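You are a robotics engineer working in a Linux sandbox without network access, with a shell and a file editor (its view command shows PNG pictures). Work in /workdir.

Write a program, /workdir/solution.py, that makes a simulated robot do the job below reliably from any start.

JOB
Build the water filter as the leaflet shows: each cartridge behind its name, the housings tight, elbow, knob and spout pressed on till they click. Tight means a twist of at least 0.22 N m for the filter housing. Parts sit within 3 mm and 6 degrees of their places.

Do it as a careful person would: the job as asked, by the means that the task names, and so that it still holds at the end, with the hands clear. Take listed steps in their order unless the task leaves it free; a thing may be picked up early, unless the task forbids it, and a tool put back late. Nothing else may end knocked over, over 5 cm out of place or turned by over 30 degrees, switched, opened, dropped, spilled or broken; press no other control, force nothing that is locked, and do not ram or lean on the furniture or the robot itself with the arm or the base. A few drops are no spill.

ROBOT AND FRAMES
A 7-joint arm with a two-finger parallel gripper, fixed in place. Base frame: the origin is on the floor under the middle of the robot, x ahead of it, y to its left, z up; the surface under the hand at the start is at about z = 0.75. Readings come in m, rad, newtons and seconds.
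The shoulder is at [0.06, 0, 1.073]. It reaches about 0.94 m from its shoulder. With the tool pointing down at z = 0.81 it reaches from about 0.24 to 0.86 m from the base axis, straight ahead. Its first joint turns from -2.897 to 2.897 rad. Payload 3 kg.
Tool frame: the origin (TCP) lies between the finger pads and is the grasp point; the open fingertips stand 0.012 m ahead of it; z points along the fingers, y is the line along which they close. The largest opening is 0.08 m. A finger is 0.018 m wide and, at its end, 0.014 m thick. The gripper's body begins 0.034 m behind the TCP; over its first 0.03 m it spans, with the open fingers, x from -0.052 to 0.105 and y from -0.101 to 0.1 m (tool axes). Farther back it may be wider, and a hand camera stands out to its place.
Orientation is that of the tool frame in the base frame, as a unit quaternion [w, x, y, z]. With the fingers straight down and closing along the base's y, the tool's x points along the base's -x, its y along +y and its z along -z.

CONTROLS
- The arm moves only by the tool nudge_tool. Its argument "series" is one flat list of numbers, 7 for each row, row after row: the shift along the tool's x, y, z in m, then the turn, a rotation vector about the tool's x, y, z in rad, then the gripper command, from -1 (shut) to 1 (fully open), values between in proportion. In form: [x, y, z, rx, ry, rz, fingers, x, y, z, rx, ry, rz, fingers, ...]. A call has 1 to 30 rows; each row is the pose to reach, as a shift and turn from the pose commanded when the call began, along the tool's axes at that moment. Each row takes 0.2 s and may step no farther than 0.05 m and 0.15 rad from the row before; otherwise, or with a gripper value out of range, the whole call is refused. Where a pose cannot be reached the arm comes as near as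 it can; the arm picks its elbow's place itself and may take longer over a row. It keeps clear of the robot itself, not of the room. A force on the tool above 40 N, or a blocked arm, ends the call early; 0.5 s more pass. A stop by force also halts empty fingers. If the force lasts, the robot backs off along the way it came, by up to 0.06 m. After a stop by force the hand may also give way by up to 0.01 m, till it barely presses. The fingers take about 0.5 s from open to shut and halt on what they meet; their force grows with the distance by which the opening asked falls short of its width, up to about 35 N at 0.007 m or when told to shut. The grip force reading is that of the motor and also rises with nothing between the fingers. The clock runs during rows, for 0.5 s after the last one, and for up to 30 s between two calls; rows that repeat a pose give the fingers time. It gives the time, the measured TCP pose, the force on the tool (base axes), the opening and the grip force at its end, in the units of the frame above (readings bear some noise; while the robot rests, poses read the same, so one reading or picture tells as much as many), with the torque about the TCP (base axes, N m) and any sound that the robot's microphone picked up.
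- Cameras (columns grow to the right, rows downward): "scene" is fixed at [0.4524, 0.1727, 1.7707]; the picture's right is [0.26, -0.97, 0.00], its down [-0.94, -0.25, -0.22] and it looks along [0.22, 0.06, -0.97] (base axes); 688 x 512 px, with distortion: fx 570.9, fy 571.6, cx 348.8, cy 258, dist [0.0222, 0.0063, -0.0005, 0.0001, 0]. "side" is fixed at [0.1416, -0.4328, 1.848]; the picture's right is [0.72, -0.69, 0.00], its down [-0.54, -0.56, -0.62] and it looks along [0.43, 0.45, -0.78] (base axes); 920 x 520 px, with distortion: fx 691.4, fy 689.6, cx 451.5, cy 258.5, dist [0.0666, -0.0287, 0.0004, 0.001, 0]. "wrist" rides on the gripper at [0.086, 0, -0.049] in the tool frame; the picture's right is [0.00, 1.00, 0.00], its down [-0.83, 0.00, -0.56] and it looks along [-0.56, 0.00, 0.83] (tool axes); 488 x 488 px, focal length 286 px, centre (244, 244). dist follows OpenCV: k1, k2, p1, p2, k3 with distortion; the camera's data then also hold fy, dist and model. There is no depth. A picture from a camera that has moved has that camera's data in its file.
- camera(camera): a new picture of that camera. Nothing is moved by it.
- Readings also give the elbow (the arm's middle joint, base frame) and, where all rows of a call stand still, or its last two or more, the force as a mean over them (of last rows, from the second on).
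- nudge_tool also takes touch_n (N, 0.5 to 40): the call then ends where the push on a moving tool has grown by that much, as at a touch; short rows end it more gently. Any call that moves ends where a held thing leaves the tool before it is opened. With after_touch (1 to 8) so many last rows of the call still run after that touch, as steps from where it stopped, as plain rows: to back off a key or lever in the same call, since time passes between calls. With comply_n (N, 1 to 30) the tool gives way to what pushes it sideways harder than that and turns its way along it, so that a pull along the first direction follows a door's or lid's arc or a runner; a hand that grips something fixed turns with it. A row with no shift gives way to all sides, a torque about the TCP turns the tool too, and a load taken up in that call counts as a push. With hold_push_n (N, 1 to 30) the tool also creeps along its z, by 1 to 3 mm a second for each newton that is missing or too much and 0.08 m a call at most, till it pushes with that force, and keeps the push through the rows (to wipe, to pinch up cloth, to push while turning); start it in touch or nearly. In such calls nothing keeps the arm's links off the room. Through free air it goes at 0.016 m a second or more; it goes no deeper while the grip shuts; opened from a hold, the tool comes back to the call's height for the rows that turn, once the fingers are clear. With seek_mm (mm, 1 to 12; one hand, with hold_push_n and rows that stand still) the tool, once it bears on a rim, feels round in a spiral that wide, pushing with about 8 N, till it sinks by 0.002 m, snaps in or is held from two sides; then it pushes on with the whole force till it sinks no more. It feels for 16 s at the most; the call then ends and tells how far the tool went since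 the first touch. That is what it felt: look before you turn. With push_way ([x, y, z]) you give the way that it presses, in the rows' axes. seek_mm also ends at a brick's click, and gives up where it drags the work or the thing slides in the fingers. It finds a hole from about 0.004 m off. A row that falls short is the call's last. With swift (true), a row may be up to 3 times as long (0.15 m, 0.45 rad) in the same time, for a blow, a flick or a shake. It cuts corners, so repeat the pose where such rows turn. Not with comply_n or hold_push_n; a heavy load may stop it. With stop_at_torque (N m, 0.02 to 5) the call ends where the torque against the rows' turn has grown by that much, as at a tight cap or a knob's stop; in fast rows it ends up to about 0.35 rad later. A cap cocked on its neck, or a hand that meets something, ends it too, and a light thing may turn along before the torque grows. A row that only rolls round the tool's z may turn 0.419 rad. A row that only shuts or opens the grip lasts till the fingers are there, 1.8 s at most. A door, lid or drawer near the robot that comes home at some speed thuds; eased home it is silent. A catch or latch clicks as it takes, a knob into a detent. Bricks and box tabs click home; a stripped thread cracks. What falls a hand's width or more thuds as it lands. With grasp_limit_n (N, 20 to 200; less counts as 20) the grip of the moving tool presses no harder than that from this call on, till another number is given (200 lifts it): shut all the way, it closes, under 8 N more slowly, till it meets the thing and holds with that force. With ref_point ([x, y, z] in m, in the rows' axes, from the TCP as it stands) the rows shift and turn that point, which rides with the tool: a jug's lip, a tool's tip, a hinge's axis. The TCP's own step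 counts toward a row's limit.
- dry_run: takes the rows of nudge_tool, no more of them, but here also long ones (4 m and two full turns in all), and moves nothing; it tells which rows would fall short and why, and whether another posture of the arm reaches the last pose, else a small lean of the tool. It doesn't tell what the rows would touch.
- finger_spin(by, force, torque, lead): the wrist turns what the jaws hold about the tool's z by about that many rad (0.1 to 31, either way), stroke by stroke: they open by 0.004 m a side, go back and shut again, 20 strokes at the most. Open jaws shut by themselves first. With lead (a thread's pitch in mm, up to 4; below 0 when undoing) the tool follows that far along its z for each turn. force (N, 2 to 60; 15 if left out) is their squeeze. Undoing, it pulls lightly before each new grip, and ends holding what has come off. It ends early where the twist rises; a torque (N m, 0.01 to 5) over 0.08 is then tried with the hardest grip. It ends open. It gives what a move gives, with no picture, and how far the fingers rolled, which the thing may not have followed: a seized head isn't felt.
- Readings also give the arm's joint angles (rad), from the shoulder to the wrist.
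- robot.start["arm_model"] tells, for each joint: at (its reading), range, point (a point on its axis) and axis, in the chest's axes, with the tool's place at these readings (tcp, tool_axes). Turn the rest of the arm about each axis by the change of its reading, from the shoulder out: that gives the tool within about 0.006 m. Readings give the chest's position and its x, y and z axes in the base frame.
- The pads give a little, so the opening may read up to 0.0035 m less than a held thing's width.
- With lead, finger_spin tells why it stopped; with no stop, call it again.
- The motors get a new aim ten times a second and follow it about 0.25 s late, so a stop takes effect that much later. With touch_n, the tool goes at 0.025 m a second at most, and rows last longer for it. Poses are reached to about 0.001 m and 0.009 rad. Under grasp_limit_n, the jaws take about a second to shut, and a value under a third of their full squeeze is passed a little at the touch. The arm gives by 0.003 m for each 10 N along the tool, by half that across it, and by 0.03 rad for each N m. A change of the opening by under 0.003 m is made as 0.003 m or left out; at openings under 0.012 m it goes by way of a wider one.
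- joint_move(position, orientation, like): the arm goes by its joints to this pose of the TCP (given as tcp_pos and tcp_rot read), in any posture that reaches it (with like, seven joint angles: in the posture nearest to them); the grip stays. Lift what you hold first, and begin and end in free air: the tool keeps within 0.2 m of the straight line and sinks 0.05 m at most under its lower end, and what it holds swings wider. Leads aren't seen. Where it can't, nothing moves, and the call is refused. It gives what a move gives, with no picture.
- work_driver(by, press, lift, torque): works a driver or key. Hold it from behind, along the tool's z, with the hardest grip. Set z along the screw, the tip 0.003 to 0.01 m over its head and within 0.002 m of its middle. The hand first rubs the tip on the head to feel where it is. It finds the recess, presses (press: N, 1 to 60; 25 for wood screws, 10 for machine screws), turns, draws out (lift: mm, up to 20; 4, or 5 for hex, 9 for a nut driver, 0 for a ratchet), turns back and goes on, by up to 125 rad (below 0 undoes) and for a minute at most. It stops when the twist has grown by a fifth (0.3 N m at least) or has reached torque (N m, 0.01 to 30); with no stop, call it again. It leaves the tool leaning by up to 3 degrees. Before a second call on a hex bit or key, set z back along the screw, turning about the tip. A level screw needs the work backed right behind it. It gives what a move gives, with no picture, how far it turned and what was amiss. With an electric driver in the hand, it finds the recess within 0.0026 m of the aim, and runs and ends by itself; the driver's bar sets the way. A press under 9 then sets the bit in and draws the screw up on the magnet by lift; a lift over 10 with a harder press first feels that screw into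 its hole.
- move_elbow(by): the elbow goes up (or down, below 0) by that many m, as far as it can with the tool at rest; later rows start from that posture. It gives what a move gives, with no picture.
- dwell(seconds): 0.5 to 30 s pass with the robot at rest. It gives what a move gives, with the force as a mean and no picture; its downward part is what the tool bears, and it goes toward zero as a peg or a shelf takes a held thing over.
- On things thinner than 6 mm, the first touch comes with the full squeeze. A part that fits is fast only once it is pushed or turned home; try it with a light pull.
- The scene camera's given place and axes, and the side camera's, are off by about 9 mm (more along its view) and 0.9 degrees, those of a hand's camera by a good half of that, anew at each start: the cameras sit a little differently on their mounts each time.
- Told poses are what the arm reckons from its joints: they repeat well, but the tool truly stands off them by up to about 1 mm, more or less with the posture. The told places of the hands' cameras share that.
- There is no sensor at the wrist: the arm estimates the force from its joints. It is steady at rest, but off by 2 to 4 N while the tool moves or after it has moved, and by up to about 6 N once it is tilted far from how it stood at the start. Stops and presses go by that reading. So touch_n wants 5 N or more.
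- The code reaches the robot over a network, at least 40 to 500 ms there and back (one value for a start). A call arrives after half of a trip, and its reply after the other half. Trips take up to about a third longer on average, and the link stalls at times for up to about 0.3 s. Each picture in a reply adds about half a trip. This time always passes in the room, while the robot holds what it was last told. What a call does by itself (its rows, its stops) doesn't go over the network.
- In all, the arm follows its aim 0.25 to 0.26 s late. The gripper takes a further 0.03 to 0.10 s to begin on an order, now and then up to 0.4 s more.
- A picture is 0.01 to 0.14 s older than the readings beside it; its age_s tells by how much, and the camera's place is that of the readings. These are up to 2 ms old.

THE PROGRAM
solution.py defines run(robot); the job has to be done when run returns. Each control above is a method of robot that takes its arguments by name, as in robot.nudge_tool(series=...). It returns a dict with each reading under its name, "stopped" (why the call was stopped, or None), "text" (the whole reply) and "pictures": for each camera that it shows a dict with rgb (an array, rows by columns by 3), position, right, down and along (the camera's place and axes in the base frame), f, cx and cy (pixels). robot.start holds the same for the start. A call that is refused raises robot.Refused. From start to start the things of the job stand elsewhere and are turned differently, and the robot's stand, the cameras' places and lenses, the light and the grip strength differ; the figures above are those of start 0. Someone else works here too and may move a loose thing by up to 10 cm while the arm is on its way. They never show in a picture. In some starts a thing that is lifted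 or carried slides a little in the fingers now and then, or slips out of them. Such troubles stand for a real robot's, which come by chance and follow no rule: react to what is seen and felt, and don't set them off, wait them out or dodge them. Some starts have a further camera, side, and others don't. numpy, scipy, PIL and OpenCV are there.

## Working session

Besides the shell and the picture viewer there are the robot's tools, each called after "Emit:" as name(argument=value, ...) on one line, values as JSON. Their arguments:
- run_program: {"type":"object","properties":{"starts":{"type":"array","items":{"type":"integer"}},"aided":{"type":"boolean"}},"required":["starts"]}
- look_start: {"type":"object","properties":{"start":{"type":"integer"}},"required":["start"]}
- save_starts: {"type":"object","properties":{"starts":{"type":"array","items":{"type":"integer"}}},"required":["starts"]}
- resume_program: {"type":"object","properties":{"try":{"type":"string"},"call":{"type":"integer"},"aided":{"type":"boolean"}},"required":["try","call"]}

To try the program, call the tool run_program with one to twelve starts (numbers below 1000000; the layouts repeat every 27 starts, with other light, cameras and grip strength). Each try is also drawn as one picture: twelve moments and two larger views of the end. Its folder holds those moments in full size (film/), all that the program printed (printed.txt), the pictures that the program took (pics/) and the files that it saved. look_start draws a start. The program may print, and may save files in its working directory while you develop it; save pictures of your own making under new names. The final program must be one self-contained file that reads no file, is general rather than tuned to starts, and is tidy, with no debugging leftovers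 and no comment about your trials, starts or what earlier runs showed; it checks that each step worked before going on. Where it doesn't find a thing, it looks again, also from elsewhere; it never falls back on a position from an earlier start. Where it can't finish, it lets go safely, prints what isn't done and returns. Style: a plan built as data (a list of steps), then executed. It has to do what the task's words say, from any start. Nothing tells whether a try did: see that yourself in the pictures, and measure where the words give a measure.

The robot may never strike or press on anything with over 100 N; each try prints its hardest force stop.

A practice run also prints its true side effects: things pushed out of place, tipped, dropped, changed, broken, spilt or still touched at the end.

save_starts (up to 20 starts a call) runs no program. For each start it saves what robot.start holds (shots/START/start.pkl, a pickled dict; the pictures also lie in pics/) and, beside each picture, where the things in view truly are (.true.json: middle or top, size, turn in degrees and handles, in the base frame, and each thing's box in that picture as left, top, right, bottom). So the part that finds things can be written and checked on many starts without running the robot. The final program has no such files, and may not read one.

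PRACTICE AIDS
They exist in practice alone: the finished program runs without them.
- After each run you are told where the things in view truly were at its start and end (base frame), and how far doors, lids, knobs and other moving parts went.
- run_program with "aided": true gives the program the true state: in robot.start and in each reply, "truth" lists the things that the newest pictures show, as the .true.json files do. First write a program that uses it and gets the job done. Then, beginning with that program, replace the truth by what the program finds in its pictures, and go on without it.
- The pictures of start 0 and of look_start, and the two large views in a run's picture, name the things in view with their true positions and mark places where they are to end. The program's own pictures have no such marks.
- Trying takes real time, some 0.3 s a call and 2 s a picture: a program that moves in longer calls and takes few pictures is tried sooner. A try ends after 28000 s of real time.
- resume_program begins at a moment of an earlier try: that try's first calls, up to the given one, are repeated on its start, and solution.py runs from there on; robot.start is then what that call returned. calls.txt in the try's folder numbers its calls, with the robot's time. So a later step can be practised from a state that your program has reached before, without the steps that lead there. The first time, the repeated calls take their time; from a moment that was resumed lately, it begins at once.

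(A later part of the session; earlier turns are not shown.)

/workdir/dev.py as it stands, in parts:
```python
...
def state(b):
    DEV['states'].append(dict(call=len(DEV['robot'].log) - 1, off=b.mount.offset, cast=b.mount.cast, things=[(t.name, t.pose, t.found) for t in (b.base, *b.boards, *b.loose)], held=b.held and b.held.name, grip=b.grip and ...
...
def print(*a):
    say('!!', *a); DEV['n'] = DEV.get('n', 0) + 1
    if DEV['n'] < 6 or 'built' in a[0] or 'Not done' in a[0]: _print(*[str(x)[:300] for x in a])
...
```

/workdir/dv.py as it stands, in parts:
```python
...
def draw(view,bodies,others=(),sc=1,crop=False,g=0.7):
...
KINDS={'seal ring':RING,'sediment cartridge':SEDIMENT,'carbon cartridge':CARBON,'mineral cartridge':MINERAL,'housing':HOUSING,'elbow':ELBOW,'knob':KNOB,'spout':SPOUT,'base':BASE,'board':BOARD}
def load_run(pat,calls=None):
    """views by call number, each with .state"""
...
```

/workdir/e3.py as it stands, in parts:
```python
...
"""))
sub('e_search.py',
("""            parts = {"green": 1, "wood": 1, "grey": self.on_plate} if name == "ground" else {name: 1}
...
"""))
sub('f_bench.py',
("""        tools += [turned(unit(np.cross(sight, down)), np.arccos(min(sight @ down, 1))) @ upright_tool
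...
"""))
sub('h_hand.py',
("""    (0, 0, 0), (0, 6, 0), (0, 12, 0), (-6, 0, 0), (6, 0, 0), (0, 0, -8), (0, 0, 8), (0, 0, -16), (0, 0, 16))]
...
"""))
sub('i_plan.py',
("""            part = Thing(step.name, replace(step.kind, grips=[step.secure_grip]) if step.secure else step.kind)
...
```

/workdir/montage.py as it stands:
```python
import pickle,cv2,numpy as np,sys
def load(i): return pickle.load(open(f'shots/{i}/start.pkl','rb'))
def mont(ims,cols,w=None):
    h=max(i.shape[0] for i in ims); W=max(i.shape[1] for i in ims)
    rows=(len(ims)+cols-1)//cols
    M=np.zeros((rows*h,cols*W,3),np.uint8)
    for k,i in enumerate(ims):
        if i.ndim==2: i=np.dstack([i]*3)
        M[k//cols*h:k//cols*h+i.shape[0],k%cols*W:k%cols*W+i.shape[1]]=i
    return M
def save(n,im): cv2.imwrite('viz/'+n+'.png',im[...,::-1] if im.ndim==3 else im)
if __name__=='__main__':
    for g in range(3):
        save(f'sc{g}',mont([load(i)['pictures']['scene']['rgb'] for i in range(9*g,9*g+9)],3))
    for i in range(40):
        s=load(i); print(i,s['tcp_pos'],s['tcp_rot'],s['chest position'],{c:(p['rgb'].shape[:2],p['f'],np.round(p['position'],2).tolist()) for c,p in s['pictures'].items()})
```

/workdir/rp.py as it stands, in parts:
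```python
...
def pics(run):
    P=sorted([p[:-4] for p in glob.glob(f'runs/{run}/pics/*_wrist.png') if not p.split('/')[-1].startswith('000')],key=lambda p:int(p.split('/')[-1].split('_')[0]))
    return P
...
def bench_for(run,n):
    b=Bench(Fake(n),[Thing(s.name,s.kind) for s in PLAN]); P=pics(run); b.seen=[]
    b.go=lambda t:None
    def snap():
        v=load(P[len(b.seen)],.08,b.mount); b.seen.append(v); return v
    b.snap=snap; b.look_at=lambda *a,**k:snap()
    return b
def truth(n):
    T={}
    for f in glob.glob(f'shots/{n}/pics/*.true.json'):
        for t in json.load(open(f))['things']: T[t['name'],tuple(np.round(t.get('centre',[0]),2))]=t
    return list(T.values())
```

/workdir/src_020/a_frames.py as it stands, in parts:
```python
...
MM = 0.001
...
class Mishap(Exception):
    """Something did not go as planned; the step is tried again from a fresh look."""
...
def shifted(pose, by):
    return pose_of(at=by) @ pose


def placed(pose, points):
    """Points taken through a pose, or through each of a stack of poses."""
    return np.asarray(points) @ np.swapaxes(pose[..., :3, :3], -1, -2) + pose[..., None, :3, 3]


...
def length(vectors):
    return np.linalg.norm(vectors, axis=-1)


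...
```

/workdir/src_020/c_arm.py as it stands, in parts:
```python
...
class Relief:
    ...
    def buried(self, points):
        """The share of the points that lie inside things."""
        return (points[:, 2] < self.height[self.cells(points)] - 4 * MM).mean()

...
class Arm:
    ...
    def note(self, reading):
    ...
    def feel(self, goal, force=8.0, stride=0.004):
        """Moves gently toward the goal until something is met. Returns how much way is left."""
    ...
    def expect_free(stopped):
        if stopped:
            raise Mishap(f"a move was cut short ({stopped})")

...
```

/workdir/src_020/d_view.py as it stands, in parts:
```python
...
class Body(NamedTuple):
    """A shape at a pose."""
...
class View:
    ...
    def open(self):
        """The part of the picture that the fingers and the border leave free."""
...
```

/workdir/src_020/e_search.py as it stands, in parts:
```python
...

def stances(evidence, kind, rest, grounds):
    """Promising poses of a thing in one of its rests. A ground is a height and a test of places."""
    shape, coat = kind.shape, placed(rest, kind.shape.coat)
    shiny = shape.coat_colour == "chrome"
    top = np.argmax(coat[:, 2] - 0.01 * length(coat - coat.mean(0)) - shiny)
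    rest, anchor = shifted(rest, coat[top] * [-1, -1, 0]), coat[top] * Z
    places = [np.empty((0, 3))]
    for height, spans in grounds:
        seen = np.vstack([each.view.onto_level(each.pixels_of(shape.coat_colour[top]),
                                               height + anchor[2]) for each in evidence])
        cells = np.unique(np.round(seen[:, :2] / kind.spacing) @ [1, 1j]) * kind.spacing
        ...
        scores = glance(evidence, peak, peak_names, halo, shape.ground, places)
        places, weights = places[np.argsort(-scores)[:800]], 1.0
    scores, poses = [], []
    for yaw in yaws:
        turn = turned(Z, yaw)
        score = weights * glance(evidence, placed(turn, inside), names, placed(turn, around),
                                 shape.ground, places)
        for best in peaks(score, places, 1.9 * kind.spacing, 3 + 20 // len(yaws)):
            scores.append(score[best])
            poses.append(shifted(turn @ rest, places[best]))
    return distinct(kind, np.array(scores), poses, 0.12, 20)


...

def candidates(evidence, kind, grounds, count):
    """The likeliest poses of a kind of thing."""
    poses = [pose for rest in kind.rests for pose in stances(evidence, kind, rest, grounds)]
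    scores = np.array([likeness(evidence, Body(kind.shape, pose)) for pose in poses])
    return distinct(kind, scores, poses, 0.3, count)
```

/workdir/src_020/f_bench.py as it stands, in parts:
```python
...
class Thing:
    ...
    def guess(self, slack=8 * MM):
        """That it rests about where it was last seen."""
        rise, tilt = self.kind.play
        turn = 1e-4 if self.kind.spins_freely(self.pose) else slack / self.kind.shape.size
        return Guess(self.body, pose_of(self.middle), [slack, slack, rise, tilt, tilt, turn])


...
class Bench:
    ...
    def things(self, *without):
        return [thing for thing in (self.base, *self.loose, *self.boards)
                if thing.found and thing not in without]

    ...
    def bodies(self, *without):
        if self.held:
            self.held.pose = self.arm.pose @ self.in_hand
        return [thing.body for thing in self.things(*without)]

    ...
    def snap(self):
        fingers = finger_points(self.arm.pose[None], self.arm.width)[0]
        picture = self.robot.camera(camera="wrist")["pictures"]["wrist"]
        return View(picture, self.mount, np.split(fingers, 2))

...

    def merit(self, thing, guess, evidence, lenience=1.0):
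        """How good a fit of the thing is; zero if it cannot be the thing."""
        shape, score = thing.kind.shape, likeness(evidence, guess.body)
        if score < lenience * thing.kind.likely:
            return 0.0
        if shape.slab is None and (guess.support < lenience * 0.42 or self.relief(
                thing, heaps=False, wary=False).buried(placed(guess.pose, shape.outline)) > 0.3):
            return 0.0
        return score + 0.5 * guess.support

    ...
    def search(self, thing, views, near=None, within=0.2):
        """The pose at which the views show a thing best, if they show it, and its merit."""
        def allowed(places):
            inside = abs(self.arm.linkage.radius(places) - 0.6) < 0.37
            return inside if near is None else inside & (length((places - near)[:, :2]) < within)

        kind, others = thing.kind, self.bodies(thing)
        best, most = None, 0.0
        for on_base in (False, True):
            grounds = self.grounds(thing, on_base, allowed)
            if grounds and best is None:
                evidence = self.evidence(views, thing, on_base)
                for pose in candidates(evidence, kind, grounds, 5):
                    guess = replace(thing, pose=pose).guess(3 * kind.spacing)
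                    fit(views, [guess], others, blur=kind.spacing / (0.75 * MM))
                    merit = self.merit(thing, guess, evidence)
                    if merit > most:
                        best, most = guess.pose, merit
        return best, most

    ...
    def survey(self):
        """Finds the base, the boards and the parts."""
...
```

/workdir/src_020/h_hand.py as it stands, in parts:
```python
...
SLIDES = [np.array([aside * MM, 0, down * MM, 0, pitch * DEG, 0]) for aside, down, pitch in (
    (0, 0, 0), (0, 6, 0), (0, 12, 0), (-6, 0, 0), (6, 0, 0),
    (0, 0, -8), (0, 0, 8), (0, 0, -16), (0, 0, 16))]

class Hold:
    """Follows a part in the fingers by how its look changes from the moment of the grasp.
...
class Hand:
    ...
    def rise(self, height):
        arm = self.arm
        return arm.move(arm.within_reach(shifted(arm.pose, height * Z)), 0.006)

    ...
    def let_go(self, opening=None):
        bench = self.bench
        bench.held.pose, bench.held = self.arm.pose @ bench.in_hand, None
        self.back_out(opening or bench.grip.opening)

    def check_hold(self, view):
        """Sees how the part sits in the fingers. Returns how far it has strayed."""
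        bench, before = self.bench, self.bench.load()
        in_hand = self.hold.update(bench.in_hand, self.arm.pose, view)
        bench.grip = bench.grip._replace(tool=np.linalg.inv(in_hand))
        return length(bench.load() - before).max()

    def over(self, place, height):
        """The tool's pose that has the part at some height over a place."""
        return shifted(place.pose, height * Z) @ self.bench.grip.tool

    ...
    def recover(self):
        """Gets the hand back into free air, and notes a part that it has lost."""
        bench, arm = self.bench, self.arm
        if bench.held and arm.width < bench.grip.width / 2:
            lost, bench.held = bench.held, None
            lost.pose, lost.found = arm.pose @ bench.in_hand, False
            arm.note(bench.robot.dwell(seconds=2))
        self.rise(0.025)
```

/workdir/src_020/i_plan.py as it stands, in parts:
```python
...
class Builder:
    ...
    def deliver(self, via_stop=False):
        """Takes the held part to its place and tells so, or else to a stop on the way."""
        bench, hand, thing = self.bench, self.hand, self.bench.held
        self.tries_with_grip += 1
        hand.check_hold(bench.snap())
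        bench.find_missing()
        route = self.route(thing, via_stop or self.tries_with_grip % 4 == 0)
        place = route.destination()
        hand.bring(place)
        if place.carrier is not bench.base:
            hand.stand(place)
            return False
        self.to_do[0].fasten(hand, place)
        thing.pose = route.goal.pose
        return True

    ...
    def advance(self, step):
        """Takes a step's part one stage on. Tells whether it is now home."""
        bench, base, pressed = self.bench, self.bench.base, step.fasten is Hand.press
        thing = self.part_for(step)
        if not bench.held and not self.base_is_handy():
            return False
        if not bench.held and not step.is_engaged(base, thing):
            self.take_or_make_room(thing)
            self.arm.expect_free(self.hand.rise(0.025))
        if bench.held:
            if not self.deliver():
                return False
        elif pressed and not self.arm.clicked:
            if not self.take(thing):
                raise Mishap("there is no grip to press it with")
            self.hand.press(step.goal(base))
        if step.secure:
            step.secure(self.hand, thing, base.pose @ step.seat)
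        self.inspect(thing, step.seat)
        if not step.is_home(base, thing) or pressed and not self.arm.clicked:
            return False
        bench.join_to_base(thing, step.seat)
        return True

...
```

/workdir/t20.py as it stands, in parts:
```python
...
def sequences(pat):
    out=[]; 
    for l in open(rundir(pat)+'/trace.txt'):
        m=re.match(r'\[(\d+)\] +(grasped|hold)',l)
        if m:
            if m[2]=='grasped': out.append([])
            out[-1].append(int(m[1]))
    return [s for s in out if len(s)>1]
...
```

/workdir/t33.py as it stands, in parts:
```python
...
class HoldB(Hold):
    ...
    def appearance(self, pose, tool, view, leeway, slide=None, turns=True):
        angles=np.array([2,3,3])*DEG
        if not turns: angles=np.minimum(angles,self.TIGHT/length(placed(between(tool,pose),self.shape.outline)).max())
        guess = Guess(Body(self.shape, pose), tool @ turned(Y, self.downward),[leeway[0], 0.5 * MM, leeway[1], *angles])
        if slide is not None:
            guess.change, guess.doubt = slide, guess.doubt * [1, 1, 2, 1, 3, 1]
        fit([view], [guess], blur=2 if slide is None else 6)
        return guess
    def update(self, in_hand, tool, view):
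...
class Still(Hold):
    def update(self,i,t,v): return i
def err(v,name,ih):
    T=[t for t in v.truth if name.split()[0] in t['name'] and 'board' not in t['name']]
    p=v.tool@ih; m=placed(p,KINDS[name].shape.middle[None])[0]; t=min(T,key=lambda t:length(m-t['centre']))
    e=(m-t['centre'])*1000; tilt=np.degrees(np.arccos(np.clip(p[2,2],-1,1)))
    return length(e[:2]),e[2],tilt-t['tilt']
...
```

View /workdir/viz/m.png

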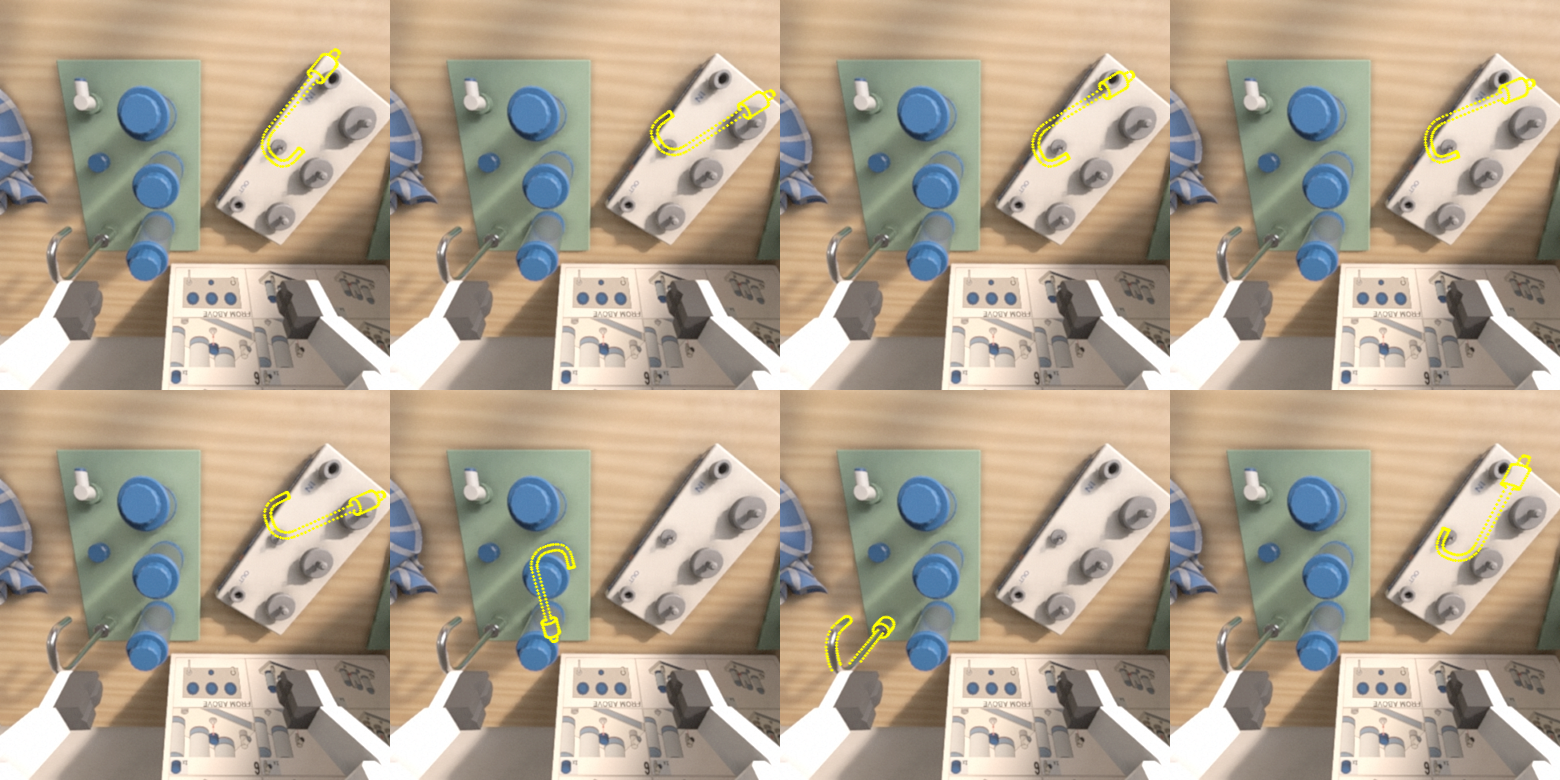

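```bash
cd /workdir && export OMP_NUM_THREADS=1 && cat sub.py && cat t20.py | head -30 && cat > /tmp/ed.py <<'E'
import re
def sub(f,a,b):
    s=open('src/'+f).read(); assert s.count(a)==1,(f,a,s.count(a)); open('src/'+f,'w').write(s.replace(a,b))
sub('e_search.py','''def stances(evidence, kind, rest, grounds):
    """Promising poses of a thing in one of its rests. A ground is a height and a test of places."""
''','''def stances(evidence, kind, rest, grounds, overlap):
    """Promising poses of a thing in one of its rests.

    A ground is a height and a test of places. `overlap` tells how much a pose is inside things."""
''')
sub('e_search.py','''            scores.append(score[best])
            poses.append(shifted(turn @ rest, places[best]))
''','''            pose = shifted(turn @ rest, places[best])
            if overlap(pose) < 0.45:
                scores.append(score[best])
                poses.append(pose)
''')
sub('e_search.py','''def candidates(evidence, kind, grounds, count):
    """The likeliest poses of a kind of thing."""
    poses = [pose for rest in kind.rests for pose in stances(evidence, kind, rest, grounds)]
''','''def candidates(evidence, kind, grounds, overlap, count):
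    """The likeliest poses of a kind of thing."""
    poses = [pose for rest in kind.rests
             for pose in stances(evidence, kind, rest, grounds, overlap)]
''')
sub('f_bench.py','''    def merit(self, thing, guess, evidence, lenience=1.0):
''','''    def overlap(self, thing):
        """A measure of how much of a part would lie inside other things at a pose."""
        shape, relief = thing.kind.shape, self.relief(thing, heaps=False, wary=False)
        return lambda pose: relief.buried(placed(pose, shape.outline)) if shape.slab is None else 0

    def merit(self, thing, guess, evidence, lenience=1.0):
''')
sub('f_bench.py','''        if shape.slab is None and (guess.support < lenience * 0.42 or self.relief(
                thing, heaps=False, wary=False).buried(placed(guess.pose, shape.outline)) > 0.3):
            return 0.0
''','''        if shape.slab is None and (guess.support < lenience * 0.42
                                   or self.overlap(thing)(guess.pose) > 0.3):
            return 0.0
''')
sub('f_bench.py','''        kind, others = thing.kind, self.bodies(thing)
''','''        kind, others, overlap = thing.kind, self.bodies(thing), self.overlap(thing)
''')
sub('f_bench.py','candidates(evidence, kind, grounds, 5)','candidates(evidence, kind, grounds, overlap, 5)')
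sub('h_hand.py','''    (0, 0, 0), (0, 6, 0), (0, 12, 0), (-6, 0, 0), (6, 0, 0),
''','''    (0, 0, 0), (0, 6, 0), (0, 12, 0), (0, 18, 0), (0, 25, 0), (-6, 0, 0), (6, 0, 0),
''')
sub('h_hand.py','''    def over(self, place, height):
''','''    def lift(self):
        """Lifts the part off its place. If it slides through the fingers, it is put back."""
        bench, arm = self.bench, self.arm
        start, grip = arm.pose, bench.grip
        arm.expect_free(self.rise(0.025))
        self.check_hold(bench.snap())
        if length((bench.in_hand @ grip.tool)[:3, 3]) > 10 * MM:
            arm.feel(start)
            self.let_go()
            raise Mishap("it slid through the fingers as it was lifted")

    def over(self, place, height):
''')
sub('h_hand.py','''        """Gets the hand back into free air, and notes a part that it has lost."""
''','''        """Gets the hand back into free air, and notes whether and how it still holds its part."""
''')
sub('h_hand.py','''            arm.note(bench.robot.dwell(seconds=2))
        self.rise(0.025)
''','''            arm.note(bench.robot.dwell(seconds=2))
        self.rise(0.025)
        if bench.held:
            self.check_hold(bench.snap())
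''')
sub('i_plan.py','''        hand.check_hold(bench.snap())
''','')
sub('i_plan.py','''            self.arm.expect_free(self.hand.rise(0.025))
''','''            self.hand.lift()
''')
E
python3 /tmp/ed.py && diff -r src src_020 | grep -c '^[<>]' && sed -n '/def spread/,/^$/p;/def some/,/^$/p' src/a_frames.py && sed -i 's/^save(/#save(/' t37.py && python3 t37.py | sed -n '8,10p'
```

```text
def sub(path, *pairs):
    path='/workdir/src/'+path if '/' not in path else path
    s=open(path).read()
    for a,b in pairs:
        assert s.count(a)==1, (path,a,s.count(a))
        s=s.replace(a,b)
    open(path,'w').write(s)
def cut(path, first, last, new):
    path='/workdir/src/'+path if '/' not in path else path
    s=open(path).read(); a=s.index(first); b=s.index(last,a) if last else len(s)
    open(path,'w').write(s[:a]+new+s[b:])
from ob import *
import re
def sequences(pat):
    out=[]; 
    for l in open(rundir(pat)+'/trace.txt'):
        m=re.match(r'\[(\d+)\] +(grasped|hold)',l)
        if m:
            if m[2]=='grasped': out.append([])
            out[-1].append(int(m[1]))
    return [s for s in out if len(s)>1]
def rel(v,name,in_hand):
    T=[t for t in v.truth if name.split()[0] in t['name'] and 'board' not in t['name']]
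    m=placed(in_hand,KINDS[name].shape.middle[None])[0]
    return min((m-placed(np.linalg.inv(v.tool),[t['centre']])[0] for t in T),key=length)*1000
for pat in sys.argv[1:] if __name__=="__main__" else []:
    S=sequences(pat); V=load_run(pat,[c for s in S for c in s])
    for s in S:
        v=V[s[0]]; name=v.held.name; ih=np.linalg.inv(v.state['grip'][0]); h=Hold(KINDS[name],ih,v.tool,v); e0=rel(v,name,ih); ih0=ih; txt=''; worst=0
        for c in s[1:]:
            v=V[c]; ih=h.update(ih,v.tool,v); e=rel(v,name,ih); still=rel(v,name,ih0); w=v.tool[:3,:3]@e; ws=v.tool[:3,:3]@still; worst=max(worst,length(w[:2]),length(ws[:2]),abs(w[2])-1,abs(ws[2])-1)
            txt+=f' {c}:{length(w[:2]):.1f},{w[2]:.0f}({length(ws[:2]):.1f},{ws[2]:.0f})'
        if worst>2.3: print(pat[4:],name[:8],'%.1f'%length(e0),txt)
50
def spread(low, high, spacing):
    """Evenly spaced values that include both ends."""
    return np.linspace(low, high, int(np.ceil(abs(high - low) / spacing - 1e-9)) + 1)

def some(points, most):
    return points[np.linspace(0, len(points) - 1, min(most, len(points))).astype(int)]

[0.691 0.459 0.76 ] 0.6652357008112669
clar 0.6583147207326336
moved [  7.719  12.29  -19.264]
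```

```bash
cd /workdir && export OMP_NUM_THREADS=1 && cat > t39.py <<'E'
from t33 import *
import dv
NEW=list(dv.SLIDES); OLD=NEW[:3]+NEW[5:]
for d in sorted(sum((glob.glob('runs/'+p) for p in sys.argv[1:]),[])):
    pat=d[5:]
    if not os.path.exists(d+'/states.pkl'): continue
    S=[s[:5] for s in sequences(pat)]; V=load_run(pat,[c for s in S for c in s]); n=0
    for s in S:
        v0=V[s[0]]; name=v0.held.name; ih0=np.linalg.inv(v0.state['grip'][0]); rows=[]; first=[]
        for L in (OLD,NEW):
            dv.SLIDES=L
            h=Hold(KINDS[name],ih0,v0.tool,v0); ih=ih0; row=[]
            for c in s[1:]:
                ih=h.update(ih,V[c].tool,V[c]); row.append(err(V[c],name,ih))
                if c==s[1]: first.append(length((ih@np.linalg.inv(ih0))[:3,3])*1000)
            rows.append(row)
        rows=np.array(rows); n+=1
        if max(first)>4 or abs(rows[0]-rows[1]).max()>.3: print(pat,name,s,'first',np.round(first,1),'\n  old',rows[0].round(1).tolist(),'\n  new',rows[1].round(1).tolist(),flush=True)
    print(pat,n,flush=True)
E
(timeout 560 python3 t39.py '019*' > o1.txt 2>&1 &  timeout 560 python3 t39.py '018*' '017*' > o2.txt 2>&1; wait); cat o1.txt o2.txt
```

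```text
019_start101 14
019_start58 housing [281, 283] first [3.8 6.2] 
  old [[2.3, 21.5, 1.4]] 
  new [[2.1, 18.9, 1.8]]
019_start58 15
019_start66 14
019_start70 14
019_start76 19
019_start79 13
019_start83 13
019_start84 13
019_start88 13
017_start23 14
017_start27 13
017_start30 1
017_start31 4
017_start32 23
017_start34 11
017_start36 12
017_start37 14
018_start56 1
018_start57 2
018_start58 10
018_start59 15
018_start61 1
018_start64 17
018_start67 14
018_start68 15
018_start74 2
```

Emit:
save_starts(starts=[92,96,98,99,100,102,105,107,58,66,70,76,79,83,84,88,101])

```text
shots/92: start.pkl, pics/000_scene.true.json, pics/000_wrist.true.json, pics/000_side.true.json
shots/96: start.pkl, pics/000_scene.true.json, pics/000_wrist.true.json, pics/000_side.true.json
shots/98: start.pkl, pics/000_scene.true.json, pics/000_wrist.true.json, pics/000_side.true.json
shots/99: start.pkl, pics/000_scene.true.json, pics/000_wrist.true.json, pics/000_side.true.json
shots/100: start.pkl, pics/000_scene.true.json, pics/000_wrist.true.json, pics/000_side.true.json
shots/102: start.pkl, pics/000_scene.true.json, pics/000_wrist.true.json, pics/000_side.true.json
shots/105: start.pkl, pics/000_scene.true.json, pics/000_wrist.true.json, pics/000_side.true.json
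shots/107: start.pkl, pics/000_scene.true.json, pics/000_wrist.true.json, pics/000_side.true.json
shots/58: start.pkl, pics/000_scene.true.json, pics/000_wrist.true.json, pics/000_side.true.json
shots/66: start.pkl, pics/000_scene.true.json, pics/000_wrist.true.json, pics/000_side.true.json
shots/70: start.pkl, pics/000_scene.true.json, pics/000_wrist.true.json, pics/000_side.true.json
shots/76: start.pkl, pics/000_scene.true.json, pics/000_wrist.true.json, pics/000_side.true.json
shots/79: start.pkl, pics/000_scene.true.json, pics/000_wrist.true.json, pics/000_side.true.json
shots/83: start.pkl, pics/000_scene.true.json, pics/000_wrist.true.json, pics/000_side.true.json
shots/84: start.pkl, pics/000_scene.true.json, pics/000_wrist.true.json, pics/000_side.true.json
shots/88: start.pkl, pics/000_scene.true.json, pics/000_wrist.true.json, pics/000_side.true.json
shots/101: start.pkl, pics/000_scene.true.json, pics/000_wrist.true.json, pics/000_side.true.json
```

```bash
cd /workdir && export OMP_NUM_THREADS=1 && cat > t40.py <<'E'
from t33 import *
R=[]
for d in sorted(sum((glob.glob('runs/'+p) for p in sys.argv[1:]),[])):
    pat=d[5:]
    if not os.path.exists(d+'/states.pkl'): continue
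    S=[s[:2] for s in sequences(pat)]; V=load_run(pat,[c for s in S for c in s]); n=0
    for s in S:
        v0,v=V[s[0]],V[s[1]]; name=v0.held.name; ih0=np.linalg.inv(v0.state['grip'][0])
        if name=='base' or s[1]-s[0]>2: continue
        h=Hold(KINDS[name],ih0,v0.tool,v0); out=[]
        for tool in (v.tool,v0.tool):
            g=h.appearance(tool@ih0@np.linalg.inv(h.bias),v.tool,v,(1*MM,1.5*MM),h.TURNS/2); out.append(g.support)
        R.append((out[1]-out[0],pat,name,s,round(h.clarity,2),np.round(out,2)))
        if pat=='019_start58' and s[1]==283: save('m',mont([draw(v0,[Body(h.shape,v0.tool@ih0@np.linalg.inv(h.bias))]),draw(v,[g.body]),draw(v,[])],3))
R.sort(key=lambda r:-r[0]); print(len(R))
for r in R[:12]: print(*r[1:])
E
timeout 560 python3 t40.py '019*' '018*' '017*' '016*'
```

```text
344
019_start58 housing [281, 283] 0.62 [0.3  0.48]
018_start59 mineral cartridge [501, 503] 0.48 [0.48 0.46]
019_start79 spout [511, 513] 0.66 [0.61 0.55]
019_start83 seal ring [107, 109] 0.35 [0.33 0.26]
017_start32 seal ring [151, 153] 0.22 [0.23 0.16]
019_start70 spout [550, 552] 0.64 [0.54 0.47]
018_start59 seal ring [256, 258] 0.37 [0.36 0.28]
019_start88 spout [547, 549] 0.7 [0.66 0.58]
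019_start66 spout [572, 574] 0.67 [0.62 0.53]
019_start83 spout [535, 537] 0.66 [0.62 0.53]
018_start67 spout [577, 579] 0.73 [0.66 0.57]
016_start14 spout [328, 330] 0.7 [0.62 0.52]
```

View /workdir/viz/m.png

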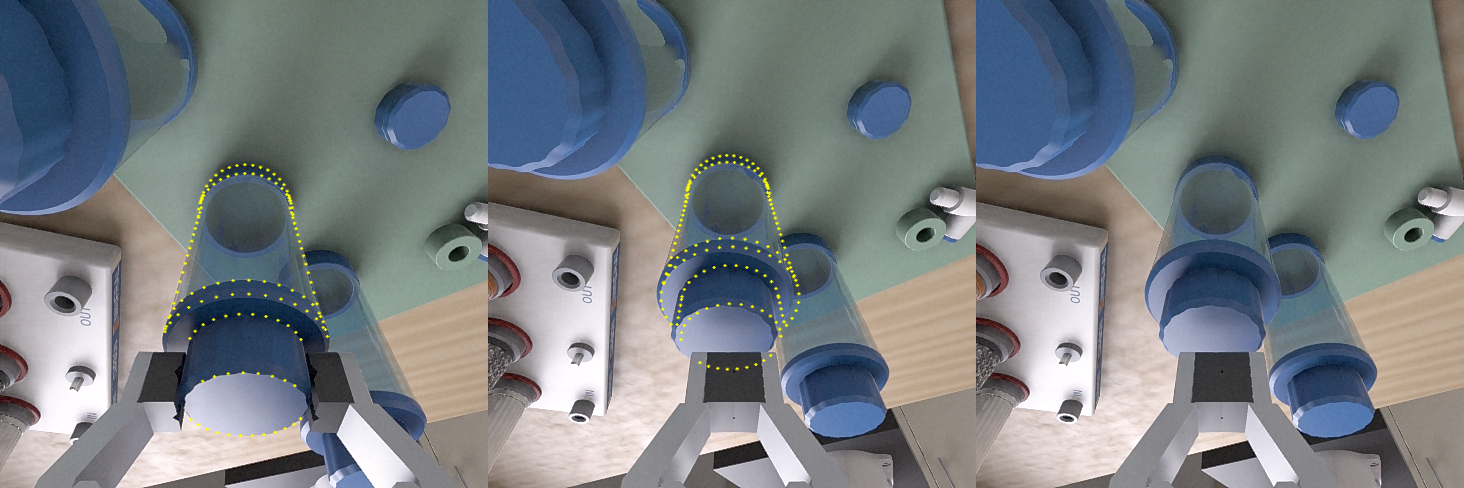

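```bash
cd /workdir && export OMP_NUM_THREADS=1 && echo "print('tcp slide',length((new@np.linalg.inv(inh))[:3,3])*1000)" >> t37.py && python3 t37.py | tail -1 && cat > t41.py <<'E'
from rp import *
import dv
class Stop(Exception): pass
def loc(t): raise Stop
for run in sys.argv[1:]:
    n=int(run.split('start')[1]); t0=time.process_time()
    b=bench_for(run,n); b.locate=loc
    P=pics(run)
    try: b.survey()
    except Stop: pass
    except Exception as e: print(run,'EXC',repr(e)); continue
    T=truth(n); out=[]
    for t in b.loose:
        if not t.found: out.append(f'{t.name} MISSED'); continue
        C=[u for u in T if t.name.split()[0] in u['name'] and 'board' not in u['name']]
        if not C: continue
        e=min(length(t.middle-u['centre']) for u in C)*1000
        if e>5: out.append(f'{t.name} {e:.0f}')
    print(run,len(b.seen),'%.0fs'%(time.process_time()-t0),out,flush=True)
E
(timeout 570 python3 t41.py $(ls runs | grep '^020') > o1.txt 2>&1 &  timeout 570 python3 t41.py $(ls runs | grep '^019') > o2.txt 2>&1; wait); cat o1.txt o2.txt
```

```text
tcp slide 20.621760807837845
020_start100 13 52s []
020_start102 13 51s []
020_start105 13 49s []
020_start107 13 56s []
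020_start82 13 55s []
020_start92 13 53s []
020_start96 13 47s []
020_start98 13 61s []
020_start99 13 60s []
019_start101 13 55s []
019_start58 13 51s []
019_start66 13 54s []
019_start70 13 52s []
019_start76 13 58s []
019_start79 13 50s []
019_start83 13 52s []
019_start84 13 56s []
019_start88 13 59s []
```

```bash
cd /workdir && cat src/*.py > solution.py && awk 'length>100' solution.py | wc -l && python3 -c "import ast;ast.parse(open('solution.py').read())" && (python3 -m pyflakes solution.py 2>&1 | head -5); rm -rf src_021; cp -r src src_021; wc -l solution.py
```

```text
0
python3.13: No module named pyflakes
2258 solution.py
```

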